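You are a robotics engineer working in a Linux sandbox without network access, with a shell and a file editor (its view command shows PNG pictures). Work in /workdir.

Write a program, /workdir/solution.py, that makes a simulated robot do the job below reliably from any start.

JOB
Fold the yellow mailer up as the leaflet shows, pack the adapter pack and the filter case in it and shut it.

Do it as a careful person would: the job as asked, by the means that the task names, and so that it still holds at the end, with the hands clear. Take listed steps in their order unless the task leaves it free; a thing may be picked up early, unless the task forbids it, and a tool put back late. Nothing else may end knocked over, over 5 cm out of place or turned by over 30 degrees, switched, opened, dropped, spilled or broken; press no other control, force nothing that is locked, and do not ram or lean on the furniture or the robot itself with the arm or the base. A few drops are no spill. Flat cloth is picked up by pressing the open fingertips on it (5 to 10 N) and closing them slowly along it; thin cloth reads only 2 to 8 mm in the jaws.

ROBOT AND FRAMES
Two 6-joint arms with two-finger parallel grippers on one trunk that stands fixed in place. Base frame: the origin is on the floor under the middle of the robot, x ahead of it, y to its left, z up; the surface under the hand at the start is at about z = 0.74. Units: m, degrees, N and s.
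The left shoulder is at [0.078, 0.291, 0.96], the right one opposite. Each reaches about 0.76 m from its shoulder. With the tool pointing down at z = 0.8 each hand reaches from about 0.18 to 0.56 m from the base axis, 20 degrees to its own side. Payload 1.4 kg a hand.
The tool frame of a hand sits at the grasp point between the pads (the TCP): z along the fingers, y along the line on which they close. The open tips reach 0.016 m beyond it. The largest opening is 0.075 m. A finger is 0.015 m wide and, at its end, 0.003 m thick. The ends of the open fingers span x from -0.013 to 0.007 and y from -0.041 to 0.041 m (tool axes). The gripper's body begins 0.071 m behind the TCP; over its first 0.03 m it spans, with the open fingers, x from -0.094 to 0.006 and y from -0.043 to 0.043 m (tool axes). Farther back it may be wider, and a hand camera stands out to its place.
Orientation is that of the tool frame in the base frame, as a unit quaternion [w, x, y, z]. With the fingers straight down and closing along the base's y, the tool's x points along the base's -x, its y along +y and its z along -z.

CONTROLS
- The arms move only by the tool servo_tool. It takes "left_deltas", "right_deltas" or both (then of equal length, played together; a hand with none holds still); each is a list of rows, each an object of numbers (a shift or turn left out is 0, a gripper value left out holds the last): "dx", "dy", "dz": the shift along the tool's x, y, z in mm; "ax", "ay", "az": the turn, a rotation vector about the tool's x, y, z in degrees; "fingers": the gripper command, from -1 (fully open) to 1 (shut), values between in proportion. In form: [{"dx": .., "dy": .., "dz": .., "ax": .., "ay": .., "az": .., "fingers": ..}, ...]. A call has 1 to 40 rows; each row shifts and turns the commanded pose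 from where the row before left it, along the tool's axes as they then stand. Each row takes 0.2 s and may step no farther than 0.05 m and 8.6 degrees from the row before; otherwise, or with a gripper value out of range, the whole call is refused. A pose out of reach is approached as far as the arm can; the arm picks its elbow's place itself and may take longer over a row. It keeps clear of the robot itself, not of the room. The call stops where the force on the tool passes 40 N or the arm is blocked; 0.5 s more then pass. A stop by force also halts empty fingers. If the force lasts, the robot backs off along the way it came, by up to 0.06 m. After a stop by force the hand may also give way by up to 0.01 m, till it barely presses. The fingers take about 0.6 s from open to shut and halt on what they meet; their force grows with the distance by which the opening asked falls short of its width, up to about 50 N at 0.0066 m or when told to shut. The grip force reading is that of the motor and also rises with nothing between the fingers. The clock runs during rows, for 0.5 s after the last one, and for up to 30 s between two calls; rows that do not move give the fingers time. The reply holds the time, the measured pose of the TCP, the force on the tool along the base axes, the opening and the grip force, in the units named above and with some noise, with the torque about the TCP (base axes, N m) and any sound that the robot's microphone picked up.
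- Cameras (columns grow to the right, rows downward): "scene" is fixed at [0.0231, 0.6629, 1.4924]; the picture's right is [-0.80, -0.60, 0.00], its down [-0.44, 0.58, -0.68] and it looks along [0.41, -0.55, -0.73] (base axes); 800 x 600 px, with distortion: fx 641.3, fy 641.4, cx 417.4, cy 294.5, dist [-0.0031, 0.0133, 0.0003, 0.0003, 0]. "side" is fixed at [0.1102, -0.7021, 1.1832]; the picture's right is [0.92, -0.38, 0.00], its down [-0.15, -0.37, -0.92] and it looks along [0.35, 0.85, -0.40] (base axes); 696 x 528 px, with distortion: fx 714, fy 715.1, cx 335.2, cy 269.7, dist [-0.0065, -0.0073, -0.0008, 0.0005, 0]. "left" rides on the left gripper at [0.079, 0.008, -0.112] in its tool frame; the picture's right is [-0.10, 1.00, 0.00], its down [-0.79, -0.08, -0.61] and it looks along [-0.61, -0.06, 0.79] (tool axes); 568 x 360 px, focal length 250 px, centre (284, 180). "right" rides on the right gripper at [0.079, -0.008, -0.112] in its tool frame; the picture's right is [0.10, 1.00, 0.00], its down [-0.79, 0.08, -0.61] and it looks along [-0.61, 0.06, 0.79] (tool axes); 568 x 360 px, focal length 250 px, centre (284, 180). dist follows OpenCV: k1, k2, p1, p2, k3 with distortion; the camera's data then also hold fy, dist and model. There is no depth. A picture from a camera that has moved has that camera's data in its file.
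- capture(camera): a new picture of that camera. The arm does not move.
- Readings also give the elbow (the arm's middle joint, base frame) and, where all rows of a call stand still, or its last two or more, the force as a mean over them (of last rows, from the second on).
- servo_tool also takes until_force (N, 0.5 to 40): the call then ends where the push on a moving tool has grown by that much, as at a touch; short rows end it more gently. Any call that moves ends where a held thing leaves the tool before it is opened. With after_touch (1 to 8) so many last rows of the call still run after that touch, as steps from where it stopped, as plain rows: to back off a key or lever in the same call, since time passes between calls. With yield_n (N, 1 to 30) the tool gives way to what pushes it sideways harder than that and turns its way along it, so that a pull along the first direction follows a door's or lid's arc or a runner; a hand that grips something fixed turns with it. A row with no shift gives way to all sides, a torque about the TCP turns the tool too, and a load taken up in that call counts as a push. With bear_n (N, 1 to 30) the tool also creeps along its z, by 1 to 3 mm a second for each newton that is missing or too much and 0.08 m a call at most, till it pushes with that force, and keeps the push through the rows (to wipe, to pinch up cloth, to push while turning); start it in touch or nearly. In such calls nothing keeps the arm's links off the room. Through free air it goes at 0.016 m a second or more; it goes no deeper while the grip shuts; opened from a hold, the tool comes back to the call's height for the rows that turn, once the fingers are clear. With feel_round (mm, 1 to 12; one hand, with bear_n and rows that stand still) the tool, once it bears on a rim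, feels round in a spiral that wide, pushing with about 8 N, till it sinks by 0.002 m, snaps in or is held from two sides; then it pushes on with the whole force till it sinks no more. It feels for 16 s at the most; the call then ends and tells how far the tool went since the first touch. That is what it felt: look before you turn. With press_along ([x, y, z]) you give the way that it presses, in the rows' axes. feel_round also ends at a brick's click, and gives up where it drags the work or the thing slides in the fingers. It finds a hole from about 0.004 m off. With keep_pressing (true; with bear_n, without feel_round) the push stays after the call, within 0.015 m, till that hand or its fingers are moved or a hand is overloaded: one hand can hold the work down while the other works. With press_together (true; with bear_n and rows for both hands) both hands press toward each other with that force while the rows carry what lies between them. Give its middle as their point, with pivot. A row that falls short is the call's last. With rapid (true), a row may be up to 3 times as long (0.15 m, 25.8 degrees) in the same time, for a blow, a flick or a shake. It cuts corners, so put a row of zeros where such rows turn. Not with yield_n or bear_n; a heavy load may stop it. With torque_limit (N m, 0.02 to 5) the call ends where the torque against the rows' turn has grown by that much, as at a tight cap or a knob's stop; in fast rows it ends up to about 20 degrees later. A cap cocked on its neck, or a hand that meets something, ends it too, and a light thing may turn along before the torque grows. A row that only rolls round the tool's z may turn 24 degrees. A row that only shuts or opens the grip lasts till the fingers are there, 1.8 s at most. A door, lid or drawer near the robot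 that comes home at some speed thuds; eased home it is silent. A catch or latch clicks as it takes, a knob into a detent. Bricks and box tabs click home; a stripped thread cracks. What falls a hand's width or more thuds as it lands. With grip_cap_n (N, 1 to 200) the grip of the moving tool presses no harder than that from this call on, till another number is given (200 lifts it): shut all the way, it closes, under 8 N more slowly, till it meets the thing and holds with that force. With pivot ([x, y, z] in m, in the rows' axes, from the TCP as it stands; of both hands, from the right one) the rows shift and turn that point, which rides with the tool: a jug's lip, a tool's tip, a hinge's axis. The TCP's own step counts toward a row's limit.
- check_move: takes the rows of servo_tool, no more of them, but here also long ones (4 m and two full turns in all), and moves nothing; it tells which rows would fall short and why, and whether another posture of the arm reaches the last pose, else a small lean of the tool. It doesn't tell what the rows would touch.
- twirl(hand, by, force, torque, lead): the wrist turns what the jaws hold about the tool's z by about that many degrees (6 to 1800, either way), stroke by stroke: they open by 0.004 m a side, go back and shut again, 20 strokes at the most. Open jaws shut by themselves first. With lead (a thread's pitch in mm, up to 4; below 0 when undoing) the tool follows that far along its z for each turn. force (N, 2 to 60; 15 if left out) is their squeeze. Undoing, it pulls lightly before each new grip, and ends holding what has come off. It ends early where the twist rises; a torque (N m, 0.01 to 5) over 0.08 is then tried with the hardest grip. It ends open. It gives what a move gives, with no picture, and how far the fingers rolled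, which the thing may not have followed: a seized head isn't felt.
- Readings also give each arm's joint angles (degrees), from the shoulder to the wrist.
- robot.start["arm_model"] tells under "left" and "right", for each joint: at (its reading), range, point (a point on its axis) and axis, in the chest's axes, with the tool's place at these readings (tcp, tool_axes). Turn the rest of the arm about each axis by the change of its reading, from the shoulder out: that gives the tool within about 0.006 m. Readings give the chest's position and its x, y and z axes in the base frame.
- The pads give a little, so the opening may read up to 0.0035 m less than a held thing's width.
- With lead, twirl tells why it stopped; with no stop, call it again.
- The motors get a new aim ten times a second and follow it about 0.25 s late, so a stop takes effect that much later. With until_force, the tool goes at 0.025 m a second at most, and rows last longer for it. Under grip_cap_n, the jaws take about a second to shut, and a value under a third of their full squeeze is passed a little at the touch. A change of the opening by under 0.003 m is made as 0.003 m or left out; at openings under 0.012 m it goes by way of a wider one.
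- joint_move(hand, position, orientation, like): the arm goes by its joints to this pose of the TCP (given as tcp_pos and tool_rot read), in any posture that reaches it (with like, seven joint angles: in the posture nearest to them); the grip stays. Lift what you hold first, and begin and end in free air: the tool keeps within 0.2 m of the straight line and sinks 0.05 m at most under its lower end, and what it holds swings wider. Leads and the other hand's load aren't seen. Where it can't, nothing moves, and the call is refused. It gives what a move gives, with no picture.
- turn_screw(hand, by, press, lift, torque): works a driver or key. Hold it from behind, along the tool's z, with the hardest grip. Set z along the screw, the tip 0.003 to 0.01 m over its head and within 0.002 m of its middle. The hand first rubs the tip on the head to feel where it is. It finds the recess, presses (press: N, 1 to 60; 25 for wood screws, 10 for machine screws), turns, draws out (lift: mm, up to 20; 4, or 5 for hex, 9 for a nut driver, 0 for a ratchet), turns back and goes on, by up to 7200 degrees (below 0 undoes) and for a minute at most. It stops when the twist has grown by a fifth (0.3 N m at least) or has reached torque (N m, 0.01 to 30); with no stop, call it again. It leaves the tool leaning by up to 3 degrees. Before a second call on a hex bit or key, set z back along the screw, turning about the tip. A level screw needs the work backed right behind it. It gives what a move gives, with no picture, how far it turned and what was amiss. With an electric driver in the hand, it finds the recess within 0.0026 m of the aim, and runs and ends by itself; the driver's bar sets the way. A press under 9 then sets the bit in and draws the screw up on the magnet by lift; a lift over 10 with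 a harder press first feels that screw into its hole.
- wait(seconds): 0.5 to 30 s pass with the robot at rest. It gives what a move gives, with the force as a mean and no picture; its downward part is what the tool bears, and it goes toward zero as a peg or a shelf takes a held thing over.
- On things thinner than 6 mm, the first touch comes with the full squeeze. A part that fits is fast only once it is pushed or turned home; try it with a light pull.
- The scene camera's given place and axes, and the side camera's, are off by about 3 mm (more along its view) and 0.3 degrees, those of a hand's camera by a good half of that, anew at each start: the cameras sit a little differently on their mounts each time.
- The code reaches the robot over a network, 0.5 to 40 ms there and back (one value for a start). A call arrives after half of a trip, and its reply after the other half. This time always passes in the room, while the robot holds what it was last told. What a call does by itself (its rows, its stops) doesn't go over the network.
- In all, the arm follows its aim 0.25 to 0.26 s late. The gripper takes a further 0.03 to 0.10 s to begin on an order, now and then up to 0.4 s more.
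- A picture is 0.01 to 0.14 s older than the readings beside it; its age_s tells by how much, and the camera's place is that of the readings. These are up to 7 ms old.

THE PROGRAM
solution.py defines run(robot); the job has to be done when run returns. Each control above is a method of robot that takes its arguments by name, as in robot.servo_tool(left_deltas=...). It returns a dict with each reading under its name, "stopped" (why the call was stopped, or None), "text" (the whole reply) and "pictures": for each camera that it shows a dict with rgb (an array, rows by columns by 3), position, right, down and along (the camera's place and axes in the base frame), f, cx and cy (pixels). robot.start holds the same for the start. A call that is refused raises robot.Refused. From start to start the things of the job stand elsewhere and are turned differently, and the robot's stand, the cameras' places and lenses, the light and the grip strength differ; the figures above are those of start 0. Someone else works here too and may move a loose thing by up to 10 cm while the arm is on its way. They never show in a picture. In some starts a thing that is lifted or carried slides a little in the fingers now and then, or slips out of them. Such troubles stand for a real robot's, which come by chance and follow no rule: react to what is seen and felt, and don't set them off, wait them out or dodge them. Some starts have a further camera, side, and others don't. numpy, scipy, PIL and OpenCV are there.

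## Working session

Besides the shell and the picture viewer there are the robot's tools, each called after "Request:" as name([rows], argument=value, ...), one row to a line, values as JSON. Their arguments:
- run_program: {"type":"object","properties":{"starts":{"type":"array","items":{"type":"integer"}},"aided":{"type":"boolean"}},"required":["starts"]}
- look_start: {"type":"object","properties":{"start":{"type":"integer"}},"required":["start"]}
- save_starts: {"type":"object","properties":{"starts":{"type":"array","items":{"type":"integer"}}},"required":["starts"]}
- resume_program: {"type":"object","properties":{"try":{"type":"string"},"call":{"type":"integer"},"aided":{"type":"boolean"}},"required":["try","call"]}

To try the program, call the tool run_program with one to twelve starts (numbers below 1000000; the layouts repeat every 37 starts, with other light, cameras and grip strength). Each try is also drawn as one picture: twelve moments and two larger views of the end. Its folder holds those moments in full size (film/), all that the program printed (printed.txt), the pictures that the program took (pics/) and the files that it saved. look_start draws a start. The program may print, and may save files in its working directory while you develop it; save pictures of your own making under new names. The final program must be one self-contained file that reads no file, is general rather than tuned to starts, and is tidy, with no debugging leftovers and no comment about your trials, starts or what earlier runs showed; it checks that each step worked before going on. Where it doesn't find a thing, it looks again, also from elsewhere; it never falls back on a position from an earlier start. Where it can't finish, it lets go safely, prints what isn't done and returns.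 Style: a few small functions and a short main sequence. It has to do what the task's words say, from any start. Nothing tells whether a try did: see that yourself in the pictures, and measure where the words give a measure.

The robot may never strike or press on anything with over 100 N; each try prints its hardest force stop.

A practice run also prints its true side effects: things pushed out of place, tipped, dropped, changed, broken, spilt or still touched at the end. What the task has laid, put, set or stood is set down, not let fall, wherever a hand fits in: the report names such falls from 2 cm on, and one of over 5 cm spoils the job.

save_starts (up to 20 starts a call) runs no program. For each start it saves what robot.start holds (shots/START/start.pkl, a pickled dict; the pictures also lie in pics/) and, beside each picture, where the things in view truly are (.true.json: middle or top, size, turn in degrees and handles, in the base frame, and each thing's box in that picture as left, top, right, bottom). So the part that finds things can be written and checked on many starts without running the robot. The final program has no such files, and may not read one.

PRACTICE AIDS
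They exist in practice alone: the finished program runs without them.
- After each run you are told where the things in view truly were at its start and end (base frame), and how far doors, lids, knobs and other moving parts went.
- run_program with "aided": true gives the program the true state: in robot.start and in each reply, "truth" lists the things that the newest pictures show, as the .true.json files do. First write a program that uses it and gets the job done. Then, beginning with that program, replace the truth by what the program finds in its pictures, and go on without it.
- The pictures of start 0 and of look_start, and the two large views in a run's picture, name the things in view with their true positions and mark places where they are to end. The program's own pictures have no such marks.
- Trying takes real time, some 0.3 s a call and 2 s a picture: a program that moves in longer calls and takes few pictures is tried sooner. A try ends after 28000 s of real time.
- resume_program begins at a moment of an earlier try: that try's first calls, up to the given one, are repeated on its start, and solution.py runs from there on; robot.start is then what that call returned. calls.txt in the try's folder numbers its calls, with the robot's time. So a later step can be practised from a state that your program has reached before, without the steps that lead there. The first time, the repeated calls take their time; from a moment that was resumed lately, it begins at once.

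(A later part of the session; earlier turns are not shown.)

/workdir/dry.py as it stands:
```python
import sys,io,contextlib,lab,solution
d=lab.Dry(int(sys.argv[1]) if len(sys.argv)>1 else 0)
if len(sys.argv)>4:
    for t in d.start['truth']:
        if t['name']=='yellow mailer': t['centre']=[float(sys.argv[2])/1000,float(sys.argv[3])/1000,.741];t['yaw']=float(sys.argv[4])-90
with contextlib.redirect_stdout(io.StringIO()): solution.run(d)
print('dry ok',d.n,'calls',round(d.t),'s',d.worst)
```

```bash
cd /workdir && ls && wc -l core.py lab.py plan.py dry.py && cat core.py
```

```text
__pycache__
blank0.py
cal1.pkl
cal1.py
cal2.py
cal3.py
cal34.pkl
cal4.py
caps.pkl
caps.py
core.py
dev.py
dry.py
geo.py
gv.py
kin.py
lab.py
lib0.py
old
p1.py
p2.py
p3.py
pics
plan.py
runs
shots
sight34.pkl
solution.py
sp.npy
start0
state.pkl
stiff.py
t1.py
t2.py
tab.py
top.py
v
  437 core.py
  144 lab.py
   41 plan.py
    7 dry.py
  629 total
import cv2
import numpy as np
from scipy.ndimage import map_coordinates
from scipy.optimize import least_squares

X, Y, Z = np.eye(3)
TABLE = 740.0
CARD = 2.6


class Failed(Exception):
    """A step that did not work."""


# ---------------------------------------------------------------- geometry

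def turn(axis, degrees):
    return cv2.Rodrigues(np.radians(np.asarray(axis, float) * degrees))[0]


def rotvec(R):
    return np.degrees(cv2.Rodrigues(R)[0].ravel())


def pose(p=(0, 0, 0), R=np.eye(3)):
    T = np.eye(4)
    T[:3, :3], T[:3, 3] = R, p
    return T


def inv(T):
    return pose(-T[:3, :3].T @ T[:3, 3], T[:3, :3].T)


def apply(T, points):
    return np.asarray(points, float) @ T[:3, :3].T + T[:3, 3]


def shift(v):
    """The pose for a shift and a rotation vector."""
    return pose(v[:3], turn(v[3:], 1))


def unshift(T):
    return np.r_[T[:3, 3], rotvec(T[:3, :3])]


def on_table(x, y, yaw):
    return pose((x, y, TABLE), turn(Z, yaw))


def place_of(T):
    return np.array([T[0, 3], T[1, 3], np.degrees(np.arctan2(T[1, 0], T[0, 0]))])


def wrap(degrees, period=360):
    return (degrees + period / 2) % period - period / 2


# ---------------------------------------------------------------- the blank
# Mailer frame: origin under the middle of the floor, x towards the lid, y to the left.

def whole(half):
    return half + [(x, -y) for x, y in half[::-1]]


def cut_panels():
    """name: (parent, a point on the crease, way out from the crease, outline)"""
    ear = [(59, 85), (59, 133), (63, 137.7), (99.5, 137.7), (113.8, 113), (115.5, 85)]
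    panels = {
        'floor': (None, None, None, whole([(-56.5, 88.2), (56.5, 88.2)])),
        'front wall': ('floor', (-56.5, 0), -X,
                       whole([(-106.5, 1), (-109.7, 7.8), (-117.6, 11), (-117.6, 85), (-56.5, 85)])),
        'back wall': ('floor', (56.5, 0), X, whole([(56.5, 85), (117.5, 85)])),
        'lid': ('back wall', (117.5, 0), X, whole([(117.5, 77.3), (227.3, 77.3)])),
        'tuck flap': ('lid', (227.3, 0), X,
                      whole([(227.3, 72.7), (262, 72.6), (272.5, 69.2), (279, 62.7), (282.1, 53)]))}
    for side, s in (('left', 1), ('right', -1)):
        for name, parent, crease, outline in (
                ('front ear', 'front wall', 85, [(-x, y) for x, y in ear]),
                ('back ear', 'back wall', 85, ear),
                ('outer wall', 'floor', 88.2, [(-57.5, 88.2), (-57.5, 149.3), (57.5, 149.3), (57.5, 88.2)]),
                ('wall top', f'{side} outer wall', 149.3, [(-54, 149.3), (-53.8, 156.2), (53.8, 156.2), (54, 149.3)]),
                ('inner wall', f'{side} wall top', 156.2, [(-53.8, 156.2), (-51, 215.9), (51, 215.9), (53.8, 156.2)]),
                ('lid wing', 'lid', 77.3, [(119.5, 77.3), (122.5, 88.5), (128, 98.3), (138.7, 110.2), (152.4, 120.4),
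                                           (168, 129.3), (202.5, 129.3), (220.7, 77.3)])):
            panels[f'{side} {name}'] = (parent, (0, s * crease), s * Y, [(x, s * y) for x, y in outline])
    return panels


PANELS = cut_panels()
NAMES = list(PANELS)
CORNER = np.array([125, 225])


def flat_map():
    """The panel at each place of the flat blank, in half millimetres; -1 beside it."""
    labels = np.full((900, 820), -1, np.int8)
    for i, (_, _, _, outline) in enumerate(PANELS.values()):
        cv2.fillPoly(labels, [np.round((outline + CORNER) * 32).astype(np.int32)], i, shift=4)
    return labels


LABELS = flat_map()


def panel_at(points):
    u, v = np.round((points[:, :2] + CORNER) * 2).astype(int).T
    return LABELS[v.clip(0, 899), u.clip(0, 819)]


def rim_points():
    """Points round each panel: panel, place, outward normal, and whether the card is cut there."""
    rows = []
    for i, (_, _, _, outline) in enumerate(PANELS.values()):
        P = np.c_[outline, np.zeros(len(outline))]
        Q = np.roll(P, -1, 0)
        sense = np.sign(np.cross(P, Q)[:, 2].sum())
        for a, b in zip(P, Q):
            length = np.linalg.norm(b - a)
            normal = sense * np.cross(b - a, Z) / length
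            rows += [(i, *(a + (b - a) * t / length), *normal) for t in np.arange(3, length - 2.9, 4)]
    rows = np.array(rows)
    place, normal = rows[:, 1:4], rows[:, 4:]
    return rows[:, 0].astype(int), place, normal, panel_at(place + 0.8 * normal) < 0


OWNER, RIM, NORMAL, CUT = rim_points()


def panel_poses(fold):
    """Each panel's pose in the mailer frame; its own z = 0 is the middle of the card."""
    poses = {'floor': pose((0, 0, CARD / 2))}
    for name in NAMES[1:]:
        parent, point, way, _ = PANELS[name]
        R, p = turn((way[1], -way[0], 0), fold[name]), np.r_[point, 0]
        poses[name] = poses[parent] @ pose(p - R @ p, R)
    return np.array(list(poses.values()))


class Mailer:
    """Where the mailer lies and how far each crease is folded."""

    def __init__(self, frame, fold=None):
        self.frame = frame
        self.fold = dict(fold or dict.fromkeys(NAMES[1:], 0.0))


# ---------------------------------------------------------------- pictures

class Picture:
    def __init__(self, data):
        self.data = data
        axes = np.array([data['right'], data['down'], data['along']], float).T
        self.pose = pose(np.array(data['position']) * 1000, turn(rotvec(axes), 1))
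        self.rgb = cv2.GaussianBlur(np.asarray(data['rgb'], np.float32), (0, 0), 0.6)
        r, g, b = cv2.split(self.rgb)
        self.chroma = (r + g) / 2 - b
        self.yellow = 2 * (np.minimum(r, 1.25 * g) - b) / (r + g + 20)

    def project(self, points):
        """Pixels of points given in the camera's frame."""
        d = self.data
        x, y = np.moveaxis(points[..., :2] / np.maximum(points[..., 2:], 1), -1, 0)
        k1, k2, p1, p2, k3 = d.get('dist', [0] * 5)
        r = np.minimum(x * x + y * y, 2)
        g = 1 + k1 * r + k2 * r ** 2 + k3 * r ** 3
        x, y = x * g + 2 * p1 * x * y + p2 * (r + 2 * x * x), y * g + p1 * (r + 2 * y * y) + 2 * p2 * x * y
        return np.stack([d['cx'] - 0.5 + d['f'] * x, d['cy'] - 0.5 + d.get('fy', d['f']) * y], -1)

    def pixels(self, points):
        return self.project(apply(inv(self.pose), points))


def sample(image, pixels, outside=np.nan):
    return map_coordinates(image, [pixels[..., 1], pixels[..., 0]], order=1, cval=outside)


def card_on_ray(poses, eye, points, skip):
    """How far along each ray from the eye (1 at its point) the nearest panel other than skip lies."""
    nearest = np.full(len(points), np.inf)
    for i, T in enumerate(poses):
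        a, b = apply(inv(T), eye), apply(inv(T), points)
        t = a[2] / (a[2] - b[:, 2] + 1e-9)
        hit = (t > 0) & (t < 9) & (skip != i) & (panel_at(a + t.clip(0, 9)[:, None] * (b - a)) == i)
        nearest[hit] = np.minimum(nearest[hit], t[hit])
    return nearest


def carry(poses, owner, points):
    return np.einsum('nij,nj->ni', poses[owner, :3, :3], points) + poses[owner, :3, 3]


def expected_edges(picture, mailer):
    """The rim points where the yellow should end in this picture: index, place, pixel and normal."""
    poses = inv(picture.pose) @ mailer.frame @ panel_poses(mailer.fold)
    facing = -np.sign((poses[:, :3, 2] * poses[:, :3, 3]).sum(1))[OWNER, None] * Z * CARD / 2
    points = carry(poses, OWNER, RIM + facing)
    pixel = picture.project(points)

    def seen_step(step):
        return picture.project(carry(poses, OWNER, RIM + facing + step)) - pixel

    normal = seen_step(np.cross(NORMAL, Z)) @ [[0, 1], [-1, 0]]
    normal /= np.linalg.norm(normal, axis=1)[:, None] + 1e-9
    spread = (seen_step(NORMAL) * normal).sum(1)
    normal *= np.sign(spread)[:, None]
    eye = np.zeros(3)
    beyond = points + np.c_[normal, 0 * spread] * points[:, 2:] * 3 / picture.data['f']
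    bare = card_on_ray(poses, eye, beyond, OWNER) == np.inf
    dark_cut = CUT & ((seen_step(-2 * facing) * normal).sum(1) > 1)
    shown = card_on_ray(poses, eye, points, OWNER) > 0.98
    ok = shown & (bare | dark_cut) & (np.abs(spread) > 0.1) & (points[:, 2] > 40)
    ok &= np.isfinite(sample(picture.yellow, pixel))
    return np.flatnonzero(ok), (RIM + facing)[ok], pixel[ok], normal[ok]


def nearest_edges(picture, pixel, normal, reach):
    """How far along each normal the yellow really ends; nan where it doesn't within reach."""
    steps = np.arange(-reach - 3, reach + 3.1, 0.5)
    line = pixel[:, None] + steps[:, None] * normal[:, None]
    chroma, yellow = sample(picture.chroma, line), sample(picture.yellow, line)
    drop = np.nan_to_num(chroma[:, 3:-7] - chroma[:, 7:-3])
    strong = (drop > 0.25 * np.maximum(chroma[:, :-10], 20)) & (yellow[:, :-10] > 0.55)
    peak = strong[:, 1:-1] & (drop[:, 1:-1] >= drop[:, :-2]) & (drop[:, 1:-1] > drop[:, 2:])
    k = np.argmax(peak * (reach + 1 - np.abs(steps[6:-6])), 1)
    a, b, c = (drop[np.arange(len(k)), k + j] for j in range(3))
    offset = steps[k + 6] + 0.25 * (a - c) / (a - 2 * b + c - 1e-6)
    return np.where(peak.any(1), offset, np.nan)


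def fit(pictures, mailer, slack, loose, reaches=(20, 14, 9, 6, 4, 2, 2)):
    """Fit the mailer to the edges in the pictures. slack: the doubt in its pose, loose: that in
    the named creases. Gives the fitted mailer and the share of its expected edges that were found."""
    doubt = np.r_[slack, list(loose.values())]

    def varied(v):
        fold = {name: mailer.fold[name] + a for name, a in zip(loose, v[6:])}
        return Mailer(mailer.frame @ shift(v[:6]), {**mailer.fold, **fold})

    def misfit(v):
        m = varied(v)
        poses = m.frame @ panel_poses(m.fold)
        return np.concatenate([((p.pixels(carry(poses, OWNER[i], rim)) - target) * normal).sum(1)
                               for p, i, rim, target, normal in matches])

    v = np.zeros(len(doubt))
    for reach in reaches:
        matches, expected = [], 1
        for picture in pictures:
            i, rim, pixel, normal = expected_edges(picture, varied(v))
            offset = nearest_edges(picture, pixel, normal, reach)
            ok = np.isfinite(offset)
            matches.append((picture, i[ok], rim[ok], (pixel + offset[:, None] * normal)[ok], normal[ok]))
            expected += len(i)
        error = misfit(v)
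        J = np.array([(misfit(v + 0.01 * e) - error) / 0.01 for e in np.eye(len(v))]).T
        step, scale = np.zeros(len(v)), reach / 4
        for _ in range(6):
            weight = 0.1 / (scale ** 2 + (error + J @ step) ** 2)
            step = -np.linalg.solve(J.T * weight @ J + np.diag(doubt ** -2.0), J.T * weight @ error + v / doubt ** 2)
        v = v + step
    return varied(v), (np.abs(misfit(v)) < 1).sum() / expected


# ---------------------------------------------------------------- the arms

DOWN = np.diag([-1.0, 1, -1])
FLANGE = pose((166.3, 0, -44), np.array([[0, 0, 1.0], [0, 1, 0], [-1, 0, 0]]))
TIP = np.array([3.0, 0, 15])
LIMITS = np.array([[-148, 173], [-88, 118], [14, 175], [-88, 88], [2, 178], [-118, 118]])
STIFFNESS = np.array([250, 300, 115, 15, 15, 10.0])
OPEN = 75.0


def forward(s, q):
    """The tool's pose for the joint angles of the left (s = 1) or right (s = -1) arm."""
    T = np.eye(4)
    for p, axis, angle in (((60, 300 * s, 960), -s * Z, q[0]), ((20, 0, 0), Y, q[1]), ((0, 0, 264), Y, q[2] - 90),
                           ((245, 0, 60), Y, q[3]), ((74, 0, 0), s * Z, q[4] - 90), ((0, 0, 0), -s * X, q[5])):
        T = T @ pose(p, turn(axis, angle))
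    return T @ FLANGE


def joints(s, T):
    wrist = T @ inv(FLANGE)
    x, y, z = wrist[:3, 3] - (60, 300 * s, 960)
    swing = np.degrees(np.arctan2(y, x))
    R = turn(Z, -swing) @ wrist[:3, :3]
    aside = np.degrees(np.arcsin(np.clip(R[1, 0], -1, 1)))
    dip = wrap(np.degrees(np.arctan2(-R[2, 0], R[0, 0])) - 90) + 90
    R = (turn(Y, dip) @ turn(Z, aside)).T @ R
    r = np.hypot(x, y) - 20 - 74 * np.cos(np.radians(dip))
    h = z + 74 * np.sin(np.radians(dip))
    d, upper, fore = np.hypot(r, h), 264, np.hypot(245, 60)
    if not 20 < d < upper + fore:
        raise Failed('a place is out of reach')
    shoulder = 90 - np.degrees(np.arctan2(h, r) + np.arccos((upper ** 2 + d * d - fore ** 2) / (2 * upper * d)))
    elbow = 180 - np.degrees(np.arccos((upper ** 2 + fore ** 2 - d * d) / (2 * upper * fore)) - np.arctan2(60, 245))
    return np.array([-s * swing, shoulder, elbow, dip - shoulder - elbow + 90, 90 + s * aside,
                     -s * np.degrees(np.arctan2(R[2, 1], R[1, 1]))])


def at(x, y, z, yaw=0, pitch=0, roll=0, gap=0, finger=0, push=0):
    """A stop of the left hand; the right hand takes its mirror image. The fingertips are at x, y, z:
    the middle between them, or the tip on the tool's +y (finger = 1) or -y (finger = -1) side.
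    At yaw 0 the jaws close along y and the camera is on the -x side. pitch lowers the camera's side,
    roll lowers the -y side. gap is the opening and push the force downward."""
    return np.array([x, y, z, yaw, pitch, roll, gap, finger, push], float)


def tool_pose(stop):
    R = turn(Z, stop[3]) @ turn(Y, -stop[4]) @ turn(X, stop[5]) @ DOWN
    return pose(stop[:3] - R @ (TIP + stop[7] * stop[6] / 2 * Y), R)


def stop_of(T, gap, finger):
    R = T[:3, :3] @ DOWN
    angles = np.degrees([np.arctan2(R[1, 0], R[0, 0]), np.arcsin(R[2, 0]), np.arctan2(R[2, 1], R[2, 2])])
    return at(*apply(T, TIP + finger * gap / 2 * Y), *angles, gap, finger)


class Hand:
    """One arm: what it was last told, and how its true poses differ from its readings."""
    DOUBT = np.array([1, 1, 1, 3, 3, 3, 15, 15, 15, 1, 1, 1, 1.5, 1.5, 1.5, 0.2, 0.2, 0.2])

    def __init__(self, name, reply):
        self.name, self.s = name, 1 if name == 'left' else -1
        self.mirror = np.array([1, self.s, 1, self.s, 1, self.s, 1, self.s, 1])
        self.set_errors(np.zeros(18))
        self.told = self.reading(reply)
        self.gap = min(OPEN, reply[name + '_gripper_width'] * 1000)

    def set_errors(self, errors):
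        """Six joint offsets, the shift of the arm's foot and that of the camera."""
        foot = pose((60, 300 * self.s, 900))
        self.errors, self.foot, self.mount = errors, foot @ shift(errors[6:12]) @ inv(foot), shift(errors[12:])

    def reading(self, reply):
        w, *v = reply[self.name + '_tool_rot']
        sine = np.linalg.norm(v)
        return pose(np.array(reply[self.name + '_tcp_pos']) * 1000,
                    turn(np.array(v) / sine, 2 * np.degrees(np.arctan2(sine, w))))

    def true(self, reading):
        return self.foot @ forward(self.s, joints(self.s, reading) + self.errors[:6])

    def order(self, frame, stop):
        """What to tell the arm so that it comes to this stop and pushes as asked."""
        q = joints(self.s, inv(self.foot) @ frame @ tool_pose(stop))
        if stop[8]:
            tip = TIP + stop[7] * stop[6] / 2 * Y
            rise = np.array([apply(forward(self.s, q + 0.01 * e), tip)[2] for e in np.eye(6)])
            levers = (rise - apply(forward(self.s, q), tip)[2]) / np.radians(0.01) / 1000
            q = q - np.degrees(stop[8] * levers / STIFFNESS)
        return forward(self.s, q - self.errors[:6])

    def path(self, frame, stops, speed):
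        """Orders, one for each row, that lead through the stops."""
        stops = np.atleast_2d(stops) * self.mirror
        here = stop_of(inv(frame) @ self.true(self.told), self.gap, stops[0, 7])
        rows = []
        for there in stops:
            here[3] = there[3] + wrap(here[3] - there[3])
            line = np.linspace(here, there, 9)
            orders = [self.order(frame, stop) for stop in line]
            steps = np.array([unshift(inv(a) @ b) for a, b in zip(orders, orders[1:])])
            seconds = 8 * max(np.linalg.norm(steps[:, :3], axis=1).max() / speed,
                              np.linalg.norm(steps[:, 3:], axis=1).max() / 41, abs(there[6] - here[6]) / 800)
            line = np.linspace(here, there, 2 + int(seconds / 0.2))[1:]
            rows += [(self.order(frame, stop), stop[6]) for stop in line]
            here = there.copy()
        return rows

    def row(self, order, gap):
        step = unshift(inv(self.told) @ order)
        self.told, self.gap = order, gap
        values = np.r_[step, np.clip(1 - 2 * gap / OPEN, -1, 1)]
        return dict(zip(('dx', 'dy', 'dz', 'ax', 'ay', 'az', 'fingers'), values.tolist()))


class Cell:
    """The robot and what is known of the things before it."""

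    def __init__(self, robot):
        self.robot, self.reply = robot, robot.start
        self.left, self.right = Hand('left', self.reply), Hand('right', self.reply)
        self.mailer = Mailer(on_table(0, 0, 0))

    def other(self, hand):
        return self.right if hand is self.left else self.left

    def move(self, plans, speed=240, frame=None, **options):
        """Lead each hand through its stops, given in the mailer frame unless another is named."""
        frame = self.mailer.frame if frame is None else frame
        paths = {hand: hand.path(frame, stops, speed) for hand, stops in plans.items()}
        count = max(map(len, paths.values()))
        for first in range(0, count, 40):
            rows = {hand.name + '_deltas': [hand.row(*path[min(i, len(path) - 1)])
                                            for i in range(first, min(count, first + 40))]
                    for hand, path in paths.items()}
            self.reply = self.robot.servo_tool(**rows, **options)
            if self.reply['stopped']:
                for hand in paths:
                    hand.told = hand.reading(self.reply)
                raise Failed(f"the arm stopped: {self.reply['stopped']}")

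    def tip(self, hand, finger=0):
        """Where the hand's fingertips are, in the terms of its stops."""
        T = inv(self.mailer.frame) @ hand.true(hand.reading(self.reply))
        return stop_of(T, self.reply[hand.name + '_gripper_width'] * 1000, finger * hand.s) * hand.mirror

    def look(self, hand):
        """A picture from the hand's camera, with the camera's true pose."""
        picture = Picture(self.robot.capture(camera=hand.name)['pictures'][hand.name])
        picture.reading = hand.reading(self.reply)
        picture.on_tool = inv(picture.reading) @ picture.pose
        picture.pose = hand.true(picture.reading) @ hand.mount @ picture.on_tool
        return picture


def solve_errors(sightings, frame):
    """Both arms' errors and the blank's place, from its poses as the hand cameras saw them."""
    hands = list(sightings)

    def misfit(v):
        rest = [v[:3] / 20]
        blank = frame @ pose((v[0], v[1], 0), turn(Z, v[2]))
        for hand, errors in zip(hands, v[3:].reshape(-1, 18)):
            hand.set_errors(errors)
            rest.append(errors / Hand.DOUBT)
            for reading, seen in sightings[hand]:
                rest.append(unshift(inv(blank) @ hand.true(reading) @ hand.mount @ seen) / [.4, .4, .4, .1, .1, .1])
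        return np.concatenate(rest)

    best = least_squares(misfit, np.zeros(3 + 18 * len(hands)), method='lm').x
    return np.abs(misfit(best)).max(), frame @ pose((best[0], best[1], 0), turn(Z, best[2]))
```

```bash
cd /workdir && cat lab.py && cat plan.py && cat dry.py
```

```text
"""development harness: resume, truth, dry runs, clearances, drawing"""
import os,sys,pickle,copy,time
import numpy as np,cv2
import core
from core import *
import kin,geo,caps as _c,lib0
from scipy.spatial import cKDTree
np.set_printoptions(precision=1,suppress=True,linewidth=200)
_C,_SH=pickle.load(open('/workdir/caps.pkl','rb'))
SHORT={n:''.join(w[0] for w in n.split()) for n in NAMES[1:]};SHORT['lid']='lid'
LONG={v:k for k,v in SHORT.items()}
def G(gap): return 1-gap/37.5
def caps(name,T,gap): return _c.place(np.array([kin.chain(name,kin.ik(name,T))]),np.array([G(gap)]),_C)
def armgap(TL,TR,gl,gr):
    a,b=caps('left',TL,gl);c,d=caps('right',TR,gr)
    return (_c.segdist(a[:,:,None],b[:,:,None],c[:,None],d[:,None])-_C[:,7][:,None]-_C[:,7]).min()
def shelf(name,T,gap):
    a,b=caps(name,T,gap);t=np.linspace(0,1,9)[:,None];p=a[:,2:,None]+t*(b-a)[:,2:,None]
    dx=p[...,0]-_SH[0];dz=np.maximum(p[...,2]-_SH[2],_SH[1]-p[...,2])
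    return ((np.hypot(np.maximum(dx,0),np.maximum(dz,0))+np.minimum(np.maximum(dx,dz),0)).min(-1)-_C[2:,7]).min()
def margin(s,T):
    try: q=joints(s,T)
    except Failed: return -99
    return min((q-LIMITS[:,0]).min(),(LIMITS[:,1]-q).min())
_cl={}
def cloud(gap):
    k=round(gap)
    if k not in _cl: _cl[k]=geo.cloud(G(k))
    return _cl[k]
def gripgap(TL,TR,gl,gr):
    return cKDTree(apply(TL,cloud(gl))).query(apply(TR,cloud(gr))[::2],distance_upper_bound=99)[0].min()
from scipy.ndimage import distance_transform_edt
_DT=[(distance_transform_edt(np.pad(LABELS!=i,80,constant_values=True))/2).astype(np.float32) for i in range(len(NAMES))]
def cardgap(T,gap,fold,skip=(),tipfree=14):
    """clearance of the gripper (pose in mailer frame) to each panel, leaving out the last mm of the fingers"""
    P=cloud(gap);P=apply(T,P[P[:,2]<16-tipfree]);out={}
    for i,A in enumerate(panel_poses(fold)):
        if SHORT.get(NAMES[i],'floor') in skip: continue
        Q=apply(inv(A),P);u,v=(np.round((Q[:,:2]+CORNER)*2).astype(int)+80).T
        d=_DT[i][v.clip(0,1059),u.clip(0,979)]
        ins=d<.6;dd=np.hypot(d,np.maximum(np.abs(Q[:,2])-1.3,0)).min()
        if ins.any() and dd<4:
            z=Q[ins,2];z=z[np.abs(z)<40]
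            if len(z) and z.min()<0<z.max() and np.sort(np.abs(z))[0]<4: dd=-min(z.max(),-z.min())
        out[SHORT.get(NAMES[i],'floor')]=dd
    out['table']=P[:,2].min()
    return out
def F(**kw):
    f=dict.fromkeys(NAMES[1:],0.)
    for k,v in kw.items():
        for kk in ([k] if k in LONG else ['l'+k,'r'+k]): f[LONG[kk]]=v
    return f
def draw(scenes,path='/workdir/v/a.png',S=1.0):
    """scenes: list of (fold,[(T,gap)..],title); three views each"""
    rows=[]
    for fold,hands,title in scenes:
        ims=[]
        for R in (np.array([[0,-1,0],[-1,0,0],[0,0,-1.]]),np.array([[0,-1,0],[0,0,-1],[1,0,0.]]),np.array([[1,0,0],[0,0,-1],[0,1,0.]])):
            top=R[2,2]!=0;im=np.full((int(440*S) if top else int(440*S),int(560*S),3),235,np.uint8);c=np.array([280,240 if top else 400])*S
            items=[]
            for A,(_,_,_,o) in zip(panel_poses(fold),PANELS.values()):
                Q=apply(A,np.c_[o,np.zeros(len(o))])@R.T;items.append((Q[:,2].mean(),Q))
            for _,Q in sorted(items,key=lambda t:-t[0]):
                q=[np.round(Q[:,:2]*S+c).astype(np.int32)];cv2.fillPoly(im,q,(90,210,240));cv2.polylines(im,q,True,(0,70,110))
            for (T,gap),col in zip(hands,((200,0,0),(0,0,200))):
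                for p in (apply(T,cloud(gap))@R.T)[:,:2]*S+c: cv2.circle(im,(int(p[0]),int(p[1])),0,col)
            if not top: cv2.line(im,(0,int(c[1])),(9999,int(c[1])),(0,0,0))
            ims.append(im)
        cv2.putText(ims[0],title,(4,14),0,.45,(0,0,0));rows.append(np.hstack(ims))
    cv2.imwrite(path,np.vstack(rows))
def TP(stop,s=1): return tool_pose(np.array(stop)*[1,s,1,s,1,s,1,s,1])

class Spy:
    """wraps the robot: counts calls, keeps the truth and the state for resuming"""
    def __init__(s,robot):
        s.robot=robot;s.start=robot.start;s.Refused=robot.Refused;s.truth={};s.n=0;s.cell=None;s.pics=[];s.note(robot.start);s.last=robot.start;s.dry=isinstance(robot,Dry)
    def note(s,r):
        for t in r.get('truth',[]): s.truth[t['name'].replace('yellow mailer ','')]=t
    def key(s):
        r=s.last;return np.r_[np.r_[r['left_tcp_pos'],r['right_tcp_pos'],r['left_gripper_width']/3,r['right_gripper_width']/3]*1000,r['left_joint angles'],r['right_joint angles']]
    def mark(s,name):
        """a moment to resume from"""
        print(f'MARK {name} call {s.n} t={s.last["clock"]}')
        if s.dry: return
        c=s.cell;d={k:v for k,v in c.__dict__.items() if k not in('robot','reply')}
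        with open('/workdir/marks.pkl','ab') as f: pickle.dump((s.key(),name,s.n,s.truth,d),f)
    def restore(s):
        if s.start['clock']==0: return None
        f=open('/workdir/marks.pkl','rb');best=3;got=None
        try:
            while True:
                e=pickle.load(f);d=np.abs(e[0]-s.key()).sum()
                if d<best+.5: best=min(best,d);got=e
        except EOFError: pass
        assert got,'no mark here'
        s.n=got[2];s.truth={**got[3],**s.truth};s.cell.__dict__.update(got[4]);print('resumed at',got[1],s.n);return got[1]
    def __getattr__(s,k):
        def call(**kw):
            r=getattr(s.robot,k)(**kw);s.n+=1;s.note(r)
            if 'left_tcp_pos' in r: s.last=r
            for kk,v in r.items():
                if 'out of reach' in kk or 'sound' in kk or 'heard' in kk: print('  !',s.n,kk,v)
            if k=='capture' and not s.dry:
                pickle.dump(dict(pic=r['pictures'][kw['camera']],reply={a:b for a,b in s.last.items() if a not in('pictures','arm_model')},truth=dict(s.truth),cam=kw['camera'],
                    errors={h.name:h.errors for h in(s.cell.left,s.cell.right)},frame=s.cell.mailer.frame,fold=dict(s.cell.mailer.fold)),open(f'pic{s.n:03d}.pkl','wb'))
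            return r
        return call
    def frame(s):
        m=s.truth['yellow mailer'];return on_table(m['centre'][0]*1000,m['centre'][1]*1000,m['yaw']+90)
    def fold(s): return {n:s.truth[n]['now'] if n in s.truth else 0. for n in NAMES[1:]}
    def show(s,tag,keys='',hand=None,finger=0):
        c=s.cell;m=s.truth['yellow mailer'];t=''
        if hand:
            told=stop_of(inv(c.mailer.frame)@hand.true(hand.told),hand.gap,finger*hand.s)*hand.mirror;p=c.tip(hand,finger)
            t=f"{hand.name[0]} {p[:3]} off {p[:3]-told[:3]} w{p[6]:.0f} F{s.last[hand.name+'_wrist_force']}"
        print(s.n,tag,t,' '.join(f"{k}={s.truth[LONG[k]]['now']:.0f}" for k in keys.split() if LONG[k] in s.truth),'M',[round(v*1000) for v in m['centre']],m['yaw']+90,m.get('tilt'))
class Dry:
    Refused=ValueError
    def __init__(s,n):
        s.start=lib0.start(n);s.start['truth']=list(lib0.truth(n).values());s.H={h:Hand(h,s.start) for h in('left','right')};s.n=0;s.t=0
        s.T={h:s.H[h].told for h in s.H};s.g={h:75 for h in s.H};s.worst=np.full(5,99.)
    def reply(s):
        s.n+=1;r={k:v for k,v in s.start.items() if k not in('pictures','truth')};r['stopped']=None;r['clock']=round(s.t,1)
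        for h in s.H:
            r[h+'_tcp_pos']=list(s.T[h][:3,3]/1000);r[h+'_tool_rot']=list(kin.Rot.from_matrix(s.T[h][:3,:3]).as_quat(scalar_first=True));r[h+'_gripper_width']=s.g[h]/1000
        return r
    def servo_tool(s,**kw):
        rows={h:kw[h+'_deltas'] for h in s.H if h+'_deltas' in kw};w=[]
        for i in range(len(next(iter(rows.values())))):
            for h in rows:
                d=rows[h][i];v=np.array([d[k] for k in('dx','dy','dz','ax','ay','az')]);assert np.linalg.norm(v[:3])<50 and np.linalg.norm(v[3:])<8.6,v
                s.T[h]=s.T[h]@shift(v);s.g[h]=(1-d['fingers'])*37.5
            L,R=s.T['left'],s.T['right'];gl,gr=s.g['left'],s.g['right'];s.t+=.2
            w.append((gripgap(L,R,gl,gr),armgap(L,R,gl,gr),min(shelf(h,s.T[h],s.g[h]) for h in rows),margin(1,L),margin(-1,R)))
        k=np.argmin(w,0);w=np.min(w,0);s.t+=.5;s.worst=np.minimum(s.worst,w)
        if (w<[10,10,10,4,4]).any():
            fr=sys._getframe(3);print('!!',s.n+1,fr.f_code.co_name,fr.f_lineno,'grip,arm,shelf,limL,limR',w,'rows',k,*[joints(s.H[h].s,s.T[h]).round() for h in rows],file=sys.stderr)
        return s.reply()
    def wait(s,seconds): s.t+=seconds;return s.reply()
    def capture(s,camera):
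        r=s.reply();r['pictures']=s.start['pictures'];return r
def begin(robot):
    spy=Spy(robot);cell=Cell(spy);spy.cell=cell
    return spy,cell,spy.restore()
from lab import *
POSES=[(395,176,10),(340,270,0),(405,200,0),(360,100,0)]
def reach(stop,s,poses=None):
    out=[]
    for w in poses or POSES:
        T=on_table(*w)@TP(stop,s);m=margin(s,T)
        if m>-99:
            q=joints(s,T);j=np.minimum(q-LIMITS[:,0],LIMITS[:,1]-q).argmin()+1;sh=shelf('left' if s>0 else 'right',T,stop[6])
            out.append(f'{m:.0f}(J{j})'+(f'S{sh:.0f}' if sh<15 else ''))
        else: out.append('far')
    return ' '.join(out)
def rep(tag,stop,s,fold,other=None,poses=None,both=False):
    cg=cardgap(TP(stop,s),stop[6],fold);t=' '.join(f'{k}:{v:.0f}' for k,v in cg.items() if v<12 and k!='table')
    o=''
    if other is not None:
        A,B=(stop,other) if s>0 else (other,stop);o=f' grip {gripgap(TP(A,1),TP(B,-1),A[6],B[6]):.0f}'
        try: o+=f' arm {min(armgap(on_table(*w)@TP(A,1),on_table(*w)@TP(B,-1),A[6],B[6]) for w in poses or POSES):.0f}'
        except Exception: pass
    print(f'{tag:10s}',reach(stop,s,poses),('| '+reach(stop,-s,poses)) if both else '','|',t,o)
def arc(c,r,a,sense=1): return c[0]+sense*r*np.cos(np.radians(a)),c[1]+r*np.sin(np.radians(a))
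import itertools
def mreach(stop,s,w):
    T=on_table(*w)@TP(stop,s);m=margin(s,T)
    return m if m<0 else min(m,shelf('left' if s>0 else 'right',T,stop[6])/2+3)
def search(frames,yaws,pitches,rolls,poses,sides=(1,-1),need=4,top=8):
    """frames: list of (stop, fold, skip)"""
    out=[]
    for o in itertools.product(yaws,pitches,rolls):
        c=99;who=''
        for st,fold,skip in frames:
            st=st.copy();st[3:6]=o;g=cardgap(TP(st),st[6],fold,skip);k=min(g,key=g.get)
            if g[k]<c: c=g[k];who=k
            if c<need: break
        if c<need: continue
        m=[]
        for s in sides:
            for w in poses:
                m.append(min(mreach(np.r_[st[:3],o,st[6:]],s,w) for st,_,_ in frames))
        out.append((min(m),c,who,o,np.round(m).astype(int).tolist()))
    out.sort(key=lambda t:-min(t[0],20)-min(t[1],12))
    for t in out[:top]: print(f'  o={t[3]} clear {t[1]:.0f} ({t[2]}) reach {t[4]}')
import sys,io,contextlib,lab,solution
d=lab.Dry(int(sys.argv[1]) if len(sys.argv)>1 else 0)
if len(sys.argv)>4:
    for t in d.start['truth']:
        if t['name']=='yellow mailer': t['centre']=[float(sys.argv[2])/1000,float(sys.argv[3])/1000,.741];t['yaw']=float(sys.argv[4])-90
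with contextlib.redirect_stdout(io.StringIO()): solution.run(d)
print('dry ok',d.n,'calls',round(d.t),'s',d.worst)
```

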